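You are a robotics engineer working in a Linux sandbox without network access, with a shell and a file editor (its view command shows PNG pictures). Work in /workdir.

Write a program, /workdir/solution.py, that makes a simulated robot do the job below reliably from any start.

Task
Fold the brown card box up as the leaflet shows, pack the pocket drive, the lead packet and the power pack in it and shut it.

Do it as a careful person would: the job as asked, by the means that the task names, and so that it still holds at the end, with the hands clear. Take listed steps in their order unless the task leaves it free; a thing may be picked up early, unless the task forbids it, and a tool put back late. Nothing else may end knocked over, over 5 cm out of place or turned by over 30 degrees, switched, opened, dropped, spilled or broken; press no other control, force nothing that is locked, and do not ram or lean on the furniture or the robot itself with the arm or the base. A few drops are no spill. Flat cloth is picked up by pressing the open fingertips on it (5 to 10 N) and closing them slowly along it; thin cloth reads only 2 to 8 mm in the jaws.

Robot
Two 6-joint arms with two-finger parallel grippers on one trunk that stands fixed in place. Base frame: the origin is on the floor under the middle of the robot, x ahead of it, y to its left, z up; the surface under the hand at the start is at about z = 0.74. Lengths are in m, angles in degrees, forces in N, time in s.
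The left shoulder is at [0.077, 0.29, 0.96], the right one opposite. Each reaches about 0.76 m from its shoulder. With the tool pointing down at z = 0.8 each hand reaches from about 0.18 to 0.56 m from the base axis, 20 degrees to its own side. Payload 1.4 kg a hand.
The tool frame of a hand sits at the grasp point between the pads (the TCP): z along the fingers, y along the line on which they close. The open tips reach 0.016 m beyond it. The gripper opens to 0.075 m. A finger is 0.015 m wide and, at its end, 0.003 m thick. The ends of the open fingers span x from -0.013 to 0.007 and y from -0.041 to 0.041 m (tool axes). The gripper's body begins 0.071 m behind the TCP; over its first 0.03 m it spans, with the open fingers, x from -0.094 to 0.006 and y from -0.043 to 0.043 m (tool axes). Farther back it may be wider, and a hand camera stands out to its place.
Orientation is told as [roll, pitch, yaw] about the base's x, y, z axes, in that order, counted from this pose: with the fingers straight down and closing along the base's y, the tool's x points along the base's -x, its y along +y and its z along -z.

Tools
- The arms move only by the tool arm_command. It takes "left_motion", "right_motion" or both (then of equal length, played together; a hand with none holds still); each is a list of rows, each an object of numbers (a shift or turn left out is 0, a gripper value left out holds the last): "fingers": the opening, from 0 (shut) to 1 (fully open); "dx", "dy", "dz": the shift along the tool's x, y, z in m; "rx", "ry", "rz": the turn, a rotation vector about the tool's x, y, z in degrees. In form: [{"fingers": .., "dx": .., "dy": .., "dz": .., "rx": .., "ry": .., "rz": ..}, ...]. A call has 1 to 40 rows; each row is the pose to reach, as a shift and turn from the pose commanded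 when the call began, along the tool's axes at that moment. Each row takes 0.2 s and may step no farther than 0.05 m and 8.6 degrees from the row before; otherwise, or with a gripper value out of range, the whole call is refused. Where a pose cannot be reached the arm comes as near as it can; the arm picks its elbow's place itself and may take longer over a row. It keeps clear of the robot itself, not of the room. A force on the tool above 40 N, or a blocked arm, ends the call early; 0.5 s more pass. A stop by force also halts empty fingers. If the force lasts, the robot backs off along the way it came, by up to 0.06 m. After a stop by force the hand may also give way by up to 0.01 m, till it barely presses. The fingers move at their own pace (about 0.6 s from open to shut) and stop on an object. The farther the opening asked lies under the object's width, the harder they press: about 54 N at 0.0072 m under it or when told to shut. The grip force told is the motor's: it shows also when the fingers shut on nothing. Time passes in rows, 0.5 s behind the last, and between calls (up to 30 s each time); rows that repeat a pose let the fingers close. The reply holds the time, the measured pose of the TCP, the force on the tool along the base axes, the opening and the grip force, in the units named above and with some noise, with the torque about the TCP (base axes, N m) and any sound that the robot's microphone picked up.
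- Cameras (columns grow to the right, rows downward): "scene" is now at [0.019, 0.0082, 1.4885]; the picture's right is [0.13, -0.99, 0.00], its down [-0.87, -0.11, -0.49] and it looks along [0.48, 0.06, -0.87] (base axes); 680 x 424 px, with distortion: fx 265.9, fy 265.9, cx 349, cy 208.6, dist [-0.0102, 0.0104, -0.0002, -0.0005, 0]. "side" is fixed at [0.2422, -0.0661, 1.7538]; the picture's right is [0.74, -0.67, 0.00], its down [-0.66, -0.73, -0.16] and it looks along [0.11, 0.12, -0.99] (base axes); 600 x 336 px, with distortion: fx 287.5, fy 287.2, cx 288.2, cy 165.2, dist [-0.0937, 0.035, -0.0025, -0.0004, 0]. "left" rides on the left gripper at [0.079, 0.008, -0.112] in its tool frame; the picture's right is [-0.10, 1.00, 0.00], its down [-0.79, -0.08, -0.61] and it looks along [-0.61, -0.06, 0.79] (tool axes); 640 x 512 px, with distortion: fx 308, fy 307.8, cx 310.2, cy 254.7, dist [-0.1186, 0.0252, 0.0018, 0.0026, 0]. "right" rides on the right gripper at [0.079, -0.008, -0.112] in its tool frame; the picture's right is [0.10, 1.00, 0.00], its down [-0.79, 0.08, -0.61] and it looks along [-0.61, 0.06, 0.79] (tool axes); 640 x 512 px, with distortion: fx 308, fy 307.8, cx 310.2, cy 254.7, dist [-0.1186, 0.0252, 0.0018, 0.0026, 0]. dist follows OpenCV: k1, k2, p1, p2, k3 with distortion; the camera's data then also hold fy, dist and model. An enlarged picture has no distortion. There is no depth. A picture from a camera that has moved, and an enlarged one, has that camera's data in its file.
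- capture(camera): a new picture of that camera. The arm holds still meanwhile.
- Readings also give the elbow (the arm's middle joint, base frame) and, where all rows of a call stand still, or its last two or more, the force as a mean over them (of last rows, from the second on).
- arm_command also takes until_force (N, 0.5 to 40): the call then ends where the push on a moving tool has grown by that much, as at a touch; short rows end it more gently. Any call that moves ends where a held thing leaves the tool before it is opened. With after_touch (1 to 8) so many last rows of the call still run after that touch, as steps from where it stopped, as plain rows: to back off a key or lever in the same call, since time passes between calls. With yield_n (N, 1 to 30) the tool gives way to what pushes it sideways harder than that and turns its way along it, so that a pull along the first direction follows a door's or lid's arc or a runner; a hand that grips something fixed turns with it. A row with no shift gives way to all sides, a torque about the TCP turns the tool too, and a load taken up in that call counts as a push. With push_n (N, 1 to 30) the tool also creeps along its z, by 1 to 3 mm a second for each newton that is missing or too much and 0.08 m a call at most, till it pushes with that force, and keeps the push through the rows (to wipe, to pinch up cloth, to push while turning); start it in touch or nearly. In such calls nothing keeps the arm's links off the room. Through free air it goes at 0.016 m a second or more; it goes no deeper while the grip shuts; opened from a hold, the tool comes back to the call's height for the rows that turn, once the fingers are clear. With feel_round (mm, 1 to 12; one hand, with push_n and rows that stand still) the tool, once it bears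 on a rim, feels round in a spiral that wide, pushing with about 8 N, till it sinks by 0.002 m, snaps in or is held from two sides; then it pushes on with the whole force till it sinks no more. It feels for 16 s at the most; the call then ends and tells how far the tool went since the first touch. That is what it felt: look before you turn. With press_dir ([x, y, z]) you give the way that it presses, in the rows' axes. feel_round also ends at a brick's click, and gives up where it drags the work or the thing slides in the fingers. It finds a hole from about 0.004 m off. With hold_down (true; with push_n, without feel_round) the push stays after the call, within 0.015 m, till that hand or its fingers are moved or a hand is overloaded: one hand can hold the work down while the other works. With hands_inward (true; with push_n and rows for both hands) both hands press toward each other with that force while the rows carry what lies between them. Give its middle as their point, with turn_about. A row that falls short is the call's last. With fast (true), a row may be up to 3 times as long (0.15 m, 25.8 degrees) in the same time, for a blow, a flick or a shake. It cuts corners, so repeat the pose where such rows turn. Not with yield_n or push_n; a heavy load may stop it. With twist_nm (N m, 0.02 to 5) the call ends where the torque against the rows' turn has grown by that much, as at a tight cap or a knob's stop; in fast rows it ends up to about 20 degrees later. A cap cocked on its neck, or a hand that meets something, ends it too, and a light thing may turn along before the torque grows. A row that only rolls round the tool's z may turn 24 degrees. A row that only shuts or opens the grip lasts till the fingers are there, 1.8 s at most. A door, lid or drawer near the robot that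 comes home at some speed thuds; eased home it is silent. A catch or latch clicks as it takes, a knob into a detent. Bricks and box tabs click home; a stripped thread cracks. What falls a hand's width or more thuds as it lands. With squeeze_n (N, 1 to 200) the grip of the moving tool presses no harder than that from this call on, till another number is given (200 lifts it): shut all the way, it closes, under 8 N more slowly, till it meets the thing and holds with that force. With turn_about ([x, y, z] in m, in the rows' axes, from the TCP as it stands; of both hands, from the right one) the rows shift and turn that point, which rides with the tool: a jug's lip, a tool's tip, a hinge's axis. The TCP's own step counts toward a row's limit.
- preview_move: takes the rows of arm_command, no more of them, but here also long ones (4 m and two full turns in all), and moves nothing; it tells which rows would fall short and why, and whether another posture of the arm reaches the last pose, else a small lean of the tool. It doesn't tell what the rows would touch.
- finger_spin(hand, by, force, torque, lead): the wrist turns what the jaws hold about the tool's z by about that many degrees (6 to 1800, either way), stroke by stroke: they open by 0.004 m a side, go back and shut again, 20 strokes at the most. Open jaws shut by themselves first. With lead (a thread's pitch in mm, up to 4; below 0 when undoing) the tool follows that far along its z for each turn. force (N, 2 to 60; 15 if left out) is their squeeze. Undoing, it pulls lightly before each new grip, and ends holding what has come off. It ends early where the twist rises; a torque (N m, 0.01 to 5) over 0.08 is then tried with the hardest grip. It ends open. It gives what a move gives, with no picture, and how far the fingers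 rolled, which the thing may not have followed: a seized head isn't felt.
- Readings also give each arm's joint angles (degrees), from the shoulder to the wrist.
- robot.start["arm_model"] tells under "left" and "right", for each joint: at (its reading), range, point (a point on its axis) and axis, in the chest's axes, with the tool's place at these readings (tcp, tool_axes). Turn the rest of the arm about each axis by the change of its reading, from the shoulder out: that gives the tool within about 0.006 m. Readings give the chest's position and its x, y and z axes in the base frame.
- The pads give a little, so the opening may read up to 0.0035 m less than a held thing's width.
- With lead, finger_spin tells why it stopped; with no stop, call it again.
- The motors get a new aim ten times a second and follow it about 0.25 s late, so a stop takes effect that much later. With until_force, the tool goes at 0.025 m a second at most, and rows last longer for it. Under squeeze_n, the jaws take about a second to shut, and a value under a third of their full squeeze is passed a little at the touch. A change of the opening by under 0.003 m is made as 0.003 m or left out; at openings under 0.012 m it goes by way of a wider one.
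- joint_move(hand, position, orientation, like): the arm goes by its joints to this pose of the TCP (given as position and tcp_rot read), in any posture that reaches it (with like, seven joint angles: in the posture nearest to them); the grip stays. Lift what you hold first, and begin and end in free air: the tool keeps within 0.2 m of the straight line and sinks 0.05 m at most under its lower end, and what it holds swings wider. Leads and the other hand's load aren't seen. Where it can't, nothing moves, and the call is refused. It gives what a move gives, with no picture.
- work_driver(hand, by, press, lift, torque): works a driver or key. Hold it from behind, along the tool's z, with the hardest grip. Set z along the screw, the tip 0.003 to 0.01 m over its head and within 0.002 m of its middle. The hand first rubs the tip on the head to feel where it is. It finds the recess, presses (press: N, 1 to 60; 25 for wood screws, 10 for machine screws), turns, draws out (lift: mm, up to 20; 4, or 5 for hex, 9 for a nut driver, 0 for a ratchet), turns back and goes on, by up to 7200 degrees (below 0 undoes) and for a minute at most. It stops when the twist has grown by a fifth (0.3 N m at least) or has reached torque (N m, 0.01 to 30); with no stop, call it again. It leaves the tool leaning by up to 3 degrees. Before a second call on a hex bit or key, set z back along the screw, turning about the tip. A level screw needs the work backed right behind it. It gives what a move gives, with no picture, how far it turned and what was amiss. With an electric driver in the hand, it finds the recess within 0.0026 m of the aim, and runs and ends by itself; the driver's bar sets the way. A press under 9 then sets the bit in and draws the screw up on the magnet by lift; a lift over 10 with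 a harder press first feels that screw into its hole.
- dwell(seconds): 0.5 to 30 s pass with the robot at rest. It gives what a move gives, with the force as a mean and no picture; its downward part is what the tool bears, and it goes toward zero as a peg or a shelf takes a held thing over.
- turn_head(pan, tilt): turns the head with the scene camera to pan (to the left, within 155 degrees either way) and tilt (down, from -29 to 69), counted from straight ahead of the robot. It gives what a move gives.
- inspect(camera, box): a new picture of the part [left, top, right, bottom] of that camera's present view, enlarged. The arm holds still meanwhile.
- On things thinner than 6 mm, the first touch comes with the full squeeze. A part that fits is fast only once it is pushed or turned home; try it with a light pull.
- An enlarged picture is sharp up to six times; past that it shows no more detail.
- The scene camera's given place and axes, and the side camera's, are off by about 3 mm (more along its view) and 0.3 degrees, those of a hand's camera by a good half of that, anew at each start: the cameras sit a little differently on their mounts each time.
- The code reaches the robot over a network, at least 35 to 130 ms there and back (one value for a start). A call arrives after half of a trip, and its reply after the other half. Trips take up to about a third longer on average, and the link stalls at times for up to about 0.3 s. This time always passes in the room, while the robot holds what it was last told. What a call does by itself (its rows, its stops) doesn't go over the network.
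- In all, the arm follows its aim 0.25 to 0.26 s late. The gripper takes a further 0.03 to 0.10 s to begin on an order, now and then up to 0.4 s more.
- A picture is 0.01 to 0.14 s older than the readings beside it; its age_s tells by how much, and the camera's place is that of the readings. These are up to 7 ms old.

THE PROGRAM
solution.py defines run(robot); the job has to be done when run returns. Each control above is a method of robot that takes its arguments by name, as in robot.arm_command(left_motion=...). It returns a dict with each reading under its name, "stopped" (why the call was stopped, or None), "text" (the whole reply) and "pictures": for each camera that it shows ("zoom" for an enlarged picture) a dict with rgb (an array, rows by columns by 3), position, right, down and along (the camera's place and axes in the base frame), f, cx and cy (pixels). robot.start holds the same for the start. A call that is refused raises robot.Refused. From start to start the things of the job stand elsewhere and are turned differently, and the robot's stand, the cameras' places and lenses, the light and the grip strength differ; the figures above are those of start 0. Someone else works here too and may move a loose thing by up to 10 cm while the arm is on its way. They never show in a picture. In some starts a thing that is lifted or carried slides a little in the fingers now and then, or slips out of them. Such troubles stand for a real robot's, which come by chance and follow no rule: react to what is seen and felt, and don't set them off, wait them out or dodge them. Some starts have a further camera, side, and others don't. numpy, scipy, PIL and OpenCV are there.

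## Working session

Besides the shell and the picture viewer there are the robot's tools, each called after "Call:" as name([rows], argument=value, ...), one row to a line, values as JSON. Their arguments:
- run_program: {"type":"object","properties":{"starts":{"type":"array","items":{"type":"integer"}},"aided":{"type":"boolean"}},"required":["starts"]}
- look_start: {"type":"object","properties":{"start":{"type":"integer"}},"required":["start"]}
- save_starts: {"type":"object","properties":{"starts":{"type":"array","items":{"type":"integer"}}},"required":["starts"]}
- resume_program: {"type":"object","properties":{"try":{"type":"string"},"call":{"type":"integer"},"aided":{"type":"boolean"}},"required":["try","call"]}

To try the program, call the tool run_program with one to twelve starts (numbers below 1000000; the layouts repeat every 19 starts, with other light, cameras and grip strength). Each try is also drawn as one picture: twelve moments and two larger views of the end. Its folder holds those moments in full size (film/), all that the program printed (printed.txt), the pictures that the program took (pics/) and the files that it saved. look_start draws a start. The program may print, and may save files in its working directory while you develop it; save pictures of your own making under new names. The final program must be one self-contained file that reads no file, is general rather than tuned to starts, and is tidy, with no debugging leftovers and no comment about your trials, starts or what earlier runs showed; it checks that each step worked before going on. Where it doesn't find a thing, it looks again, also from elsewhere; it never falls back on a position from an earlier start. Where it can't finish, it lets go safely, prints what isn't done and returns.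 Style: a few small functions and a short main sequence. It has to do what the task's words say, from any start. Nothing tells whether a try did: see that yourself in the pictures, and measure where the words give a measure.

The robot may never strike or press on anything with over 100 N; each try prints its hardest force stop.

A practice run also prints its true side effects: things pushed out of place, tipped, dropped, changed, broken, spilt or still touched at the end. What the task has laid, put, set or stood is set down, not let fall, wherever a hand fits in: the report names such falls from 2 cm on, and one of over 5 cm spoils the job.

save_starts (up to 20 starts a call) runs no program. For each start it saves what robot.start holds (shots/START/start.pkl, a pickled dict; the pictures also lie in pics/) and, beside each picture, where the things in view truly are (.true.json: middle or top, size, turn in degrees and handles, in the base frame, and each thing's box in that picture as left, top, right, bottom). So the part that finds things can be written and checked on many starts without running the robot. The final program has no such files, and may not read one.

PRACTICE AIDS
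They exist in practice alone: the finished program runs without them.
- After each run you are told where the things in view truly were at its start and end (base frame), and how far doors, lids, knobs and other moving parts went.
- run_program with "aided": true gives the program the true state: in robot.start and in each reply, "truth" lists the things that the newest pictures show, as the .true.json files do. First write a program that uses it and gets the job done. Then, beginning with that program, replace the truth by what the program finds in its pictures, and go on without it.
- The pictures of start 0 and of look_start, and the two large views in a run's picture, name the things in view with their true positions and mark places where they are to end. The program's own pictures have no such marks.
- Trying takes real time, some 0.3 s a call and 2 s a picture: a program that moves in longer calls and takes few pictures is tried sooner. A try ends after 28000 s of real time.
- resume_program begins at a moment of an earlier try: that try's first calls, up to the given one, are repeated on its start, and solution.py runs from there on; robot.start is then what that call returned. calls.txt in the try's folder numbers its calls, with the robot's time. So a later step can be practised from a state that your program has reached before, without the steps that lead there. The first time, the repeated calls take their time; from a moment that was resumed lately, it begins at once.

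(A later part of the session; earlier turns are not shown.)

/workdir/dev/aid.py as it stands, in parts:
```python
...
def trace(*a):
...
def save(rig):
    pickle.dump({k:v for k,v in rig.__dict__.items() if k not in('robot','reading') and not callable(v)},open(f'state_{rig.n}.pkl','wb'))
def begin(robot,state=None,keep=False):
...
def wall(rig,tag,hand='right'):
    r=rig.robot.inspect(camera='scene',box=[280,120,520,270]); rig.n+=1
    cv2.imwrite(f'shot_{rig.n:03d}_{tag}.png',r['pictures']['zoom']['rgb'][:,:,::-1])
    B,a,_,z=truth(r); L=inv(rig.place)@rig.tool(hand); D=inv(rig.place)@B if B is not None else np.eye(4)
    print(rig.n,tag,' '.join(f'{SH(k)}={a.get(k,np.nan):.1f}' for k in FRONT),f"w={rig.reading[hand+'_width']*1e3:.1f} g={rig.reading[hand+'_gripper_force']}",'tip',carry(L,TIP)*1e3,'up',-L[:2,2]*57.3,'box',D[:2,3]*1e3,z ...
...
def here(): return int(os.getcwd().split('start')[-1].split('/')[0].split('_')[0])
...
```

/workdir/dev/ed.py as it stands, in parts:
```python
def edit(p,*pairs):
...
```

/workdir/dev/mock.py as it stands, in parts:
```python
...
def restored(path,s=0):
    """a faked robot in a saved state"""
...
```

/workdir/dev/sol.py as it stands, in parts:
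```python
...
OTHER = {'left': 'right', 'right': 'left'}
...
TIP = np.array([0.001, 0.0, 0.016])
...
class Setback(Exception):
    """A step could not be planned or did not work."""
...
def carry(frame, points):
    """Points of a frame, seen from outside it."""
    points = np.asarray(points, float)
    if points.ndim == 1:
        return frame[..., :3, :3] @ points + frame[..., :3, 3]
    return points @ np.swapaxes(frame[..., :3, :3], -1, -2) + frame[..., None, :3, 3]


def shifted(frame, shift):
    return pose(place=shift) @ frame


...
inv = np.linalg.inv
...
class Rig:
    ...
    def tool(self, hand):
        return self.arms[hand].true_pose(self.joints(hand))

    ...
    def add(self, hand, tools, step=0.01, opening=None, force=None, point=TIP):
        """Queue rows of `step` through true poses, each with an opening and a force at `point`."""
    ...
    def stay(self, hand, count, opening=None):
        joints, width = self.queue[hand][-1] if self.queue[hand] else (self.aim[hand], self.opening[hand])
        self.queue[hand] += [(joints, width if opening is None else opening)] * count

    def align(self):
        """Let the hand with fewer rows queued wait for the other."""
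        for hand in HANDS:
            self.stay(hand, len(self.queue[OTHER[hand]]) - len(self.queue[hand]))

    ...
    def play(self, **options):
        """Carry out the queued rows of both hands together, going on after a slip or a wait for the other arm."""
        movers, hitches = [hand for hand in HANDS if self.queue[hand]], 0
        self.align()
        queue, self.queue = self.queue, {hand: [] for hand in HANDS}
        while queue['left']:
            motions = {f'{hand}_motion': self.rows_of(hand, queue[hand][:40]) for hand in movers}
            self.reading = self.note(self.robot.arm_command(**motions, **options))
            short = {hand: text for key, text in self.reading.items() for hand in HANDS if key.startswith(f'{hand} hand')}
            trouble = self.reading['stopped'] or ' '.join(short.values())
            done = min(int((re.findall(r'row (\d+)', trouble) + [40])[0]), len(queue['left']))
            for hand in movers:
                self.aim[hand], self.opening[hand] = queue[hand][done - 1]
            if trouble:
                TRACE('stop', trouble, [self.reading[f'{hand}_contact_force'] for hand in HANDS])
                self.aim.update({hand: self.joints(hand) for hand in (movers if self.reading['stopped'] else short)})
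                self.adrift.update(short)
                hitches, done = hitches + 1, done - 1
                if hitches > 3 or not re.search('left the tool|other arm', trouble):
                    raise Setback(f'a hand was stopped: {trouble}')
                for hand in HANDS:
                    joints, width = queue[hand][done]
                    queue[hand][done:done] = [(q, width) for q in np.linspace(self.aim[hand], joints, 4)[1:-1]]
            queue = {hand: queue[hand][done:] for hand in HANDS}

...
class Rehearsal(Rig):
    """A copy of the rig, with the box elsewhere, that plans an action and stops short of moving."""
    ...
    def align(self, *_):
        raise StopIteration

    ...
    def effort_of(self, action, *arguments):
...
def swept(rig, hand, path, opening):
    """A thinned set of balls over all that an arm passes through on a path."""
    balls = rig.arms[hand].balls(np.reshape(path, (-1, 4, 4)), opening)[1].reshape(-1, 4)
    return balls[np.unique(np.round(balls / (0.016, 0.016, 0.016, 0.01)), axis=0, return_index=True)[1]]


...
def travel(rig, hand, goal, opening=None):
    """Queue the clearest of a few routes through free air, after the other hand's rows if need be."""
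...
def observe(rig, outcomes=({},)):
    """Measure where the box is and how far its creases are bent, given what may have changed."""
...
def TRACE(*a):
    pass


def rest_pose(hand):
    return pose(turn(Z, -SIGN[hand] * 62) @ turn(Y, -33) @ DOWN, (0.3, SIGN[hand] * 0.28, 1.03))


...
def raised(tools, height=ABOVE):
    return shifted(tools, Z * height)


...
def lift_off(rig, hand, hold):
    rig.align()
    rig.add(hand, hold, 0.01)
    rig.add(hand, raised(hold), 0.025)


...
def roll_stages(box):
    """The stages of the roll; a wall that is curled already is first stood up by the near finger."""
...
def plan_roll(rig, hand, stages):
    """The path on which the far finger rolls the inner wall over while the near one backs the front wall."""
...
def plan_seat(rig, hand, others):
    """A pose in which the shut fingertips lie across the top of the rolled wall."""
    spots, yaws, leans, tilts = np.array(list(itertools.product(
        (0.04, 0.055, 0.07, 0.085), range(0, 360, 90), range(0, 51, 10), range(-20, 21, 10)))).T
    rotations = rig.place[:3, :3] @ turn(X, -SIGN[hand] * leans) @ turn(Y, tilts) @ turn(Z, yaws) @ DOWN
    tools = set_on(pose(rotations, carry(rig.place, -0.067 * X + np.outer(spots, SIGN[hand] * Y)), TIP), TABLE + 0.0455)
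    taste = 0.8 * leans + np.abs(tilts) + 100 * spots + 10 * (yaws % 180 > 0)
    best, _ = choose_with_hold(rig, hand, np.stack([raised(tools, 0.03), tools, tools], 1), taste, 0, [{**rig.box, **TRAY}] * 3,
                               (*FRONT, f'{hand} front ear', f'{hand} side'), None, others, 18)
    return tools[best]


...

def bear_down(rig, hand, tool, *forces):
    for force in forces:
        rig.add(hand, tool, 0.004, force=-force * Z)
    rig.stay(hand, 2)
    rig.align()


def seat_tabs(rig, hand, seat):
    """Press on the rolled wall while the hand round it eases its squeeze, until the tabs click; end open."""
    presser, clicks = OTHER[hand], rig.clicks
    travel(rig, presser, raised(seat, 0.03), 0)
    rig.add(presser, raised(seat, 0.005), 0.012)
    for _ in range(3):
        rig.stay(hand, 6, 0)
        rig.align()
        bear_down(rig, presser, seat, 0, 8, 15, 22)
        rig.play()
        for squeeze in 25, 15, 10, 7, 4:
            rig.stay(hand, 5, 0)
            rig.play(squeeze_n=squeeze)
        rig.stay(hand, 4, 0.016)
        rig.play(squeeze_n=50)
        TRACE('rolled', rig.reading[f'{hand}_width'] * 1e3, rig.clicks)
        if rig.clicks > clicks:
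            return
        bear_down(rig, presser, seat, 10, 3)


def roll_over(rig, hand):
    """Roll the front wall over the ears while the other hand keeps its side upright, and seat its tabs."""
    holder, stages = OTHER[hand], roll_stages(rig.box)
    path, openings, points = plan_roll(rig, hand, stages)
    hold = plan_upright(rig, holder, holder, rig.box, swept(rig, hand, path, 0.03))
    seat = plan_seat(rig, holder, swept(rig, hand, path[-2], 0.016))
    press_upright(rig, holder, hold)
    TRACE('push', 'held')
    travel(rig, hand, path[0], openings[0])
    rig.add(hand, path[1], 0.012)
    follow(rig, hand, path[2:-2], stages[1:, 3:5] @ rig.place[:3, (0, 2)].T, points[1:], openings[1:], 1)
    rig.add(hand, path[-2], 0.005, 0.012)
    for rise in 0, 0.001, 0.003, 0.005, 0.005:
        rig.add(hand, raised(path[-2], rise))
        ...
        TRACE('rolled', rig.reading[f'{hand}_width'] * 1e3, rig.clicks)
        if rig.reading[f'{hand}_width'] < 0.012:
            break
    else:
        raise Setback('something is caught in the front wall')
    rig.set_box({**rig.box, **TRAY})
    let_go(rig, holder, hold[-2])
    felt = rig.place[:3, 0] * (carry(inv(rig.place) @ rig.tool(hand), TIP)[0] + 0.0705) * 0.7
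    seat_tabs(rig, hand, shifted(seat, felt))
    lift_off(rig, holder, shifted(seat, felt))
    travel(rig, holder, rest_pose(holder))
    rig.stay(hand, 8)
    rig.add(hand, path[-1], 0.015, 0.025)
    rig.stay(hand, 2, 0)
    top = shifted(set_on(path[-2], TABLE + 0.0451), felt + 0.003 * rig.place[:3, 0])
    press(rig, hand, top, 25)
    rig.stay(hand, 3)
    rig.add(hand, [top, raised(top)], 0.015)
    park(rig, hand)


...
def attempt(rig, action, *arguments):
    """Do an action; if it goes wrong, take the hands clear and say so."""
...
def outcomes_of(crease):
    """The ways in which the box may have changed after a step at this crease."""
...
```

View /workdir/runs/068_start40/film.png

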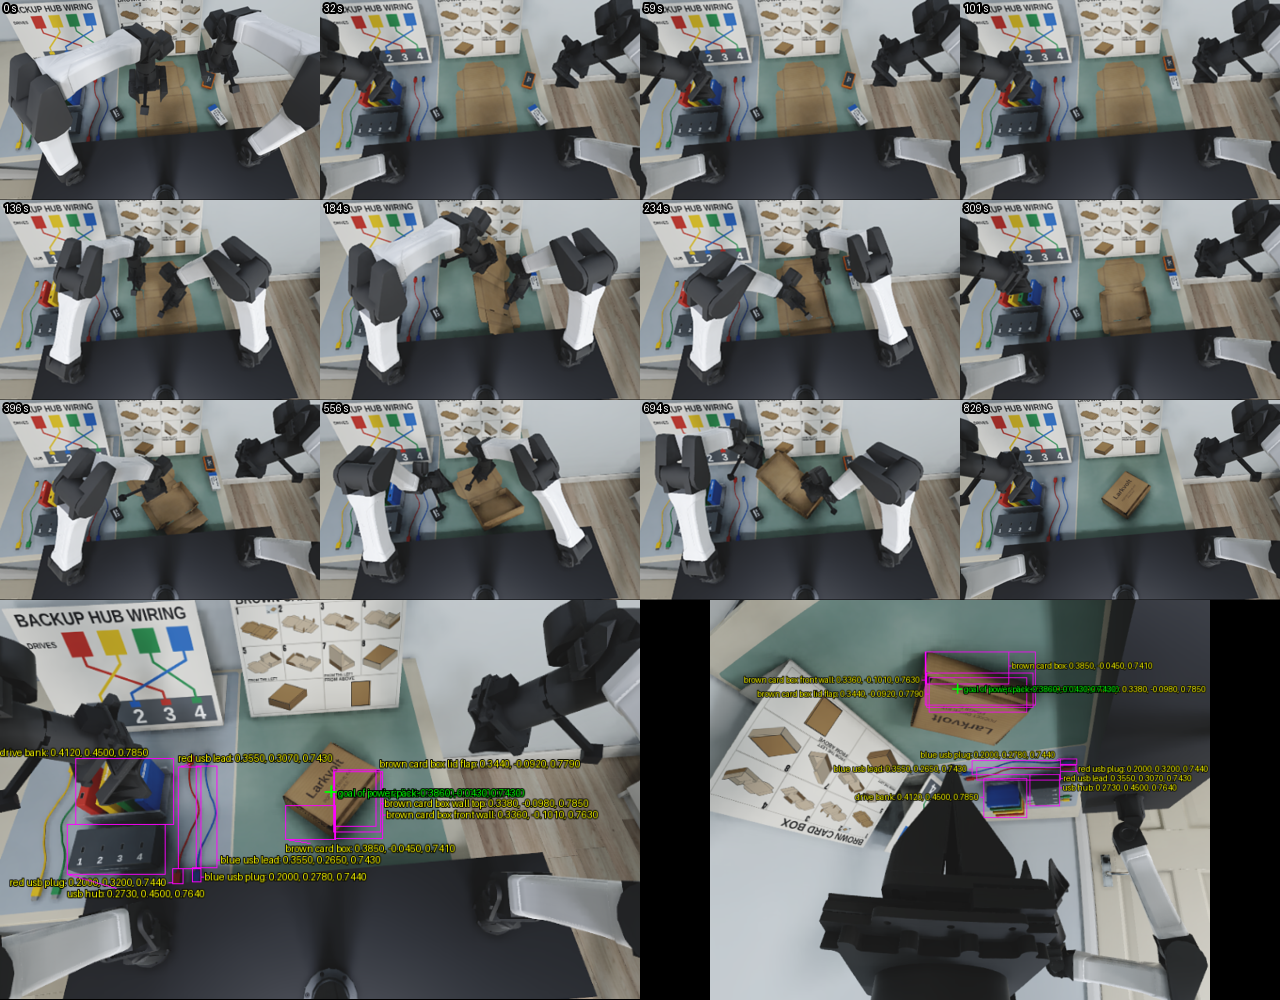

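```bash
cd /workdir; for s in 40 42 43 45; do echo == $s; grep "SEEN\|rolled" runs/068_start$s/log.txt | grep -A1 rolled | grep -v "^--" | cut -c1-150;  tail -2 runs/068_start$s/log.txt | cut -c1-190; done
cat > /tmp/e.py <<'E'
import sys; sys.path.insert(0,'dev'); from ed import edit
edit('30_rig.py',("TRACE('stop', trouble, [","TRACE('stop', *short, trouble, [self.tool(h)[:3, 3] * 1e3 for h in short], [self.tool(h)[:3, 0] * 100 for h in short], ["))
edit('50_skills.py',
(("def bear_down(","def roll_over("),'''def bear_down(rig, hand, tool, *forces):
    for force in forces:
        rig.add(hand, tool, 0.004, force=-force * Z)
    rig.stay(hand, 2)


def seat_tabs(rig, hand, grip, seat):
    """Press on the rolled wall while the hand round it drags it down with an ever lighter squeeze, until it clicks."""
    presser, clicks = OTHER[hand], rig.clicks
    travel(rig, presser, raised(seat, 0.03), 0)
    rig.add(presser, raised(seat, 0.005), 0.012)
    for force in 26, 30, 33:
        rig.stay(hand, 6, 0)
        rig.align()
        bear_down(rig, presser, seat, 0, 8, 15, force)
        bear_down(rig, hand, grip, 0, 8, 16)
        rig.play()
        for squeeze in 25, 15, 10, 6:
            rig.stay(hand, 4, 0)
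            rig.play(squeeze_n=squeeze)
            TRACE('push', squeeze)
        rig.stay(hand, 3, 0.016)
        rig.add(hand, grip, 0.006)
        rig.play(squeeze_n=50)
        TRACE('rolled', rig.reading[f'{hand}_width'] * 1e3, rig.clicks)
        bear_down(rig, presser, seat, 15)
        if rig.clicks > clicks:
            break
    return rig.clicks > clicks


'''),
(("    seat_tabs(rig, hand, shifted(seat, felt))","    top = shifted("),'''    seat, seated = shifted(seat, felt), seat_tabs(rig, hand, raised(path[-2], 0.003), shifted(seat, felt))
    rig.stay(hand, 3, 0.025 if seated else 0.06)
    rig.add(hand, path[-1], 0.015)
    lift_off(rig, holder, seat)
    if not seated:
        raise Setback('the tabs do not click home')
    travel(rig, holder, rest_pose(holder))
    rig.stay(hand, 8, 0)
'''),
("swept(rig, hand, path[-2], 0.016))","swept(rig, hand, path[-2:], 0.02))"),("None, others, 18)\n    return tools[best]","None, others, 30)\n    return tools[best]"))
E
python /tmp/e.py; sh dev/build.sh; sed -n '/^def roll_over/,/^# Stages of shutting/p' dev/sol.py
cat > solution.py <<'E'
import os; os.environ['OMP_NUM_THREADS']='1'
import sys; sys.path.insert(0,'/workdir/dev')
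from aid import *
@logged
def run(robot):
    rig=begin(robot,{38:'/workdir/runs/068_start38/state_178.pkl',44:'/workdir/runs/068_start44/state_189.pkl'}[here()],keep=True)
    def tr(*a):
        trace(*a)
        if a[0]=='rolled' or a[0]=='push' and len(a)==2:
            wall(rig,f'{a[0]}{a[1] if a[0]=="push" else ""}'); save(rig)
            print('      presser',carry(inv(rig.place)@rig.tool('left'),TIP)*1e3,rig.reading['left_contact_force'],rig.reading['right_contact_force'])
    sol.TRACE=tr
    attempt(rig,roll_over,'right'); observe(rig,outcomes_of('inner wall')); wall(rig,'end')
E
cat > /tmp/w.py <<'E'
import sys; sys.path.insert(0,'/workdir/dev')
from mock import *
for s,n in ((38,178),(44,189)):
    rig=restored(f'runs/068_start{s}/state_{n}.pkl',s)
    print(Rehearsal(rig,rig.place).effort_of(roll_front))
    try:
        st=roll_stages(rig.box); path,o,p=plan_roll(rig,'right',st); plan_seat(rig,'left',swept(rig,'right',path[-2:],0.02))
    except Setback as e: print(e)
E
python /tmp/w.py
```

```text
== 40
rolled 8.5 0
rolled 16.4 1
200 SEEN 0.81 fw=90 iw=92 lbe=90 lfe=90 ls=90 rbe=88 rfe=90 rs=90 wt=87 at [371.2 -70.1] 52.6 TRUE wt=82 iw=97
  plan l lid 43 up 30,50 cam -17,87 tip 96,0,161 | up -37,-55 cam -45,81 tip -72,-86,48
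358 SEEN 0.75 bw=85 flap=87 fw=90 iw=92 lbe=89 lfe=90 ls=90 lw=92 lid=96 rbe=82 rfe=90 rs=90 rw=90 wt=87 at [385.4 -50.8] 48.4 TRUE wt=82 iw=97
== 42
rolled 8.6 0
rolled 15.6 1
224 SEEN 0.82 fw=90 iw=92 lbe=88 lfe=90 ls=90 rbe=84 rfe=90 rs=90 wt=87 at [386.2 -59.9] 39.7
  plan l lid 43 up 30,50 cam -17,87 tip 96,0,161 | up -37,-55 cam -45,81 tip -72,-86,48
411 SEEN 0.90 bw=87 flap=87 fw=90 iw=92 lbe=90 lfe=90 ls=90 lw=92 lid=91 rbe=85 rfe=90 rs=90 rw=95 wt=87 at [383.3 -50.2] 48.0
== 43
rolled 16.7 0
rolled 13.9 0
rolled 8.5 0
rolled 16.3 1
229 SEEN 0.83 fw=90 iw=92 lbe=88 lfe=90 ls=90 rbe=84 rfe=90 rs=90 wt=87 at [385.  -90.3] 52.7 TRUE wt=84 iw=95
  plan l lid 40 up 30,50 cam -17,87 tip 96,0,161 | up -37,-55 cam -45,81 tip -72,-86,48
388 SEEN 0.89 bw=86 flap=87 fw=90 iw=92 lbe=90 lfe=90 ls=90 lw=91 lid=93 rbe=84 rfe=90 rs=90 rw=85 wt=87 at [386.  -47.8] 48.0
== 45
rolled 13.9 0
rolled 8.5 0
rolled 16.3 1
219 SEEN 0.85 fw=90 iw=92 lbe=91 lfe=90 ls=90 rbe=88 rfe=90 rs=90 wt=87 at [ 384.3 -102.3] 52.6
  plan l lid 43 up 30,50 cam -17,87 tip 96,0,161 | up -37,-54 cam -45,81 tip -72,-86,48
372 SEEN 0.89 bw=87 flap=87 fw=90 iw=92 lbe=86 lfe=90 ls=90 lw=94 lid=92 rbe=84 rfe=90 rs=90 rw=86 wt=87 at [385.3 -52.3] 48.4
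def roll_over(rig, hand):
    """Roll the front wall over the ears while the other hand keeps its side upright, and seat its tabs."""
    holder, stages = OTHER[hand], roll_stages(rig.box)
    path, openings, points = plan_roll(rig, hand, stages)
    hold = plan_upright(rig, holder, holder, rig.box, swept(rig, hand, path, 0.03))
    seat = plan_seat(rig, holder, swept(rig, hand, path[-2:], 0.02))
    press_upright(rig, holder, hold)
    TRACE('push', 'held')
    travel(rig, hand, path[0], openings[0])
    rig.add(hand, path[1], 0.012)
    follow(rig, hand, path[2:-2], stages[1:, 3:5] @ rig.place[:3, (0, 2)].T, points[1:], openings[1:], 1)
    rig.add(hand, path[-2], 0.005, 0.012)
    for rise in 0, 0.001, 0.003, 0.005, 0.005:
        rig.add(hand, raised(path[-2], rise))
        rig.stay(hand, 7, 0)
        rig.play(squeeze_n=50)
        TRACE('rolled', rig.reading[f'{hand}_width'] * 1e3, rig.clicks)
        if rig.reading[f'{hand}_width'] < 0.012:
            break
    else:
        raise Setback('something is caught in the front wall')
    rig.set_box({**rig.box, **TRAY})
    let_go(rig, holder, hold[-2])
    felt = rig.place[:3, 0] * (carry(inv(rig.place) @ rig.tool(hand), TIP)[0] + 0.0705) * 0.7
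    seat, seated = shifted(seat, felt), seat_tabs(rig, hand, raised(path[-2], 0.003), shifted(seat, felt))
    rig.stay(hand, 3, 0.025 if seated else 0.06)
    rig.add(hand, path[-1], 0.015)
    lift_off(rig, holder, seat)
    if not seated:
        raise Setback('the tabs do not click home')
    travel(rig, holder, rest_pose(holder))
    rig.stay(hand, 8, 0)
    top = shifted(set_on(path[-2], TABLE + 0.0451), felt + 0.003 * rig.place[:3, 0])
    press(rig, hand, top, 25)
    rig.stay(hand, 3)
    rig.add(hand, [top, raised(top)], 0.015)
    park(rig, hand)


# Stages of shutting: the angles of back wall, lid and flap, the push backward and upward, the hand's lean
56.727733666237214
  plan r fw 13 up -22,-9 cam 0,100 tip -144,-28,44 | False
  plan l fw 57 up 34,32 cam -94,12 tip -67,85,47 | False
56.727733666237214
  plan r fw 12 up -22,-9 cam 0,100 tip -144,-28,44 | False
  plan l fw 57 up 34,32 cam -94,12 tip -67,85,47 | False
```

```bash
cd /workdir; cat solution.py; wc -l dev/src/*.py dev/sol.py
```

```text
import os; os.environ['OMP_NUM_THREADS']='1'
import sys; sys.path.insert(0,'/workdir/dev')
from aid import *
@logged
def run(robot):
    rig=begin(robot,{38:'/workdir/runs/068_start38/state_178.pkl',44:'/workdir/runs/068_start44/state_189.pkl'}[here()],keep=True)
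    def tr(*a):
        trace(*a)
        if a[0]=='rolled' or a[0]=='push' and len(a)==2:
            wall(rig,f'{a[0]}{a[1] if a[0]=="push" else ""}'); save(rig)
            print('      presser',carry(inv(rig.place)@rig.tool('left'),TIP)*1e3,rig.reading['left_contact_force'],rig.reading['right_contact_force'])
    sol.TRACE=tr
    attempt(rig,roll_over,'right'); observe(rig,outcomes_of('inner wall')); wall(rig,'end')
   182 dev/src/10_geometry.py
   133 dev/src/20_arm.py
   256 dev/src/30_rig.py
   388 dev/src/40_vision.py
   689 dev/src/50_skills.py
   297 dev/src/60_main.py
  1945 dev/sol.py
  3890 total
```

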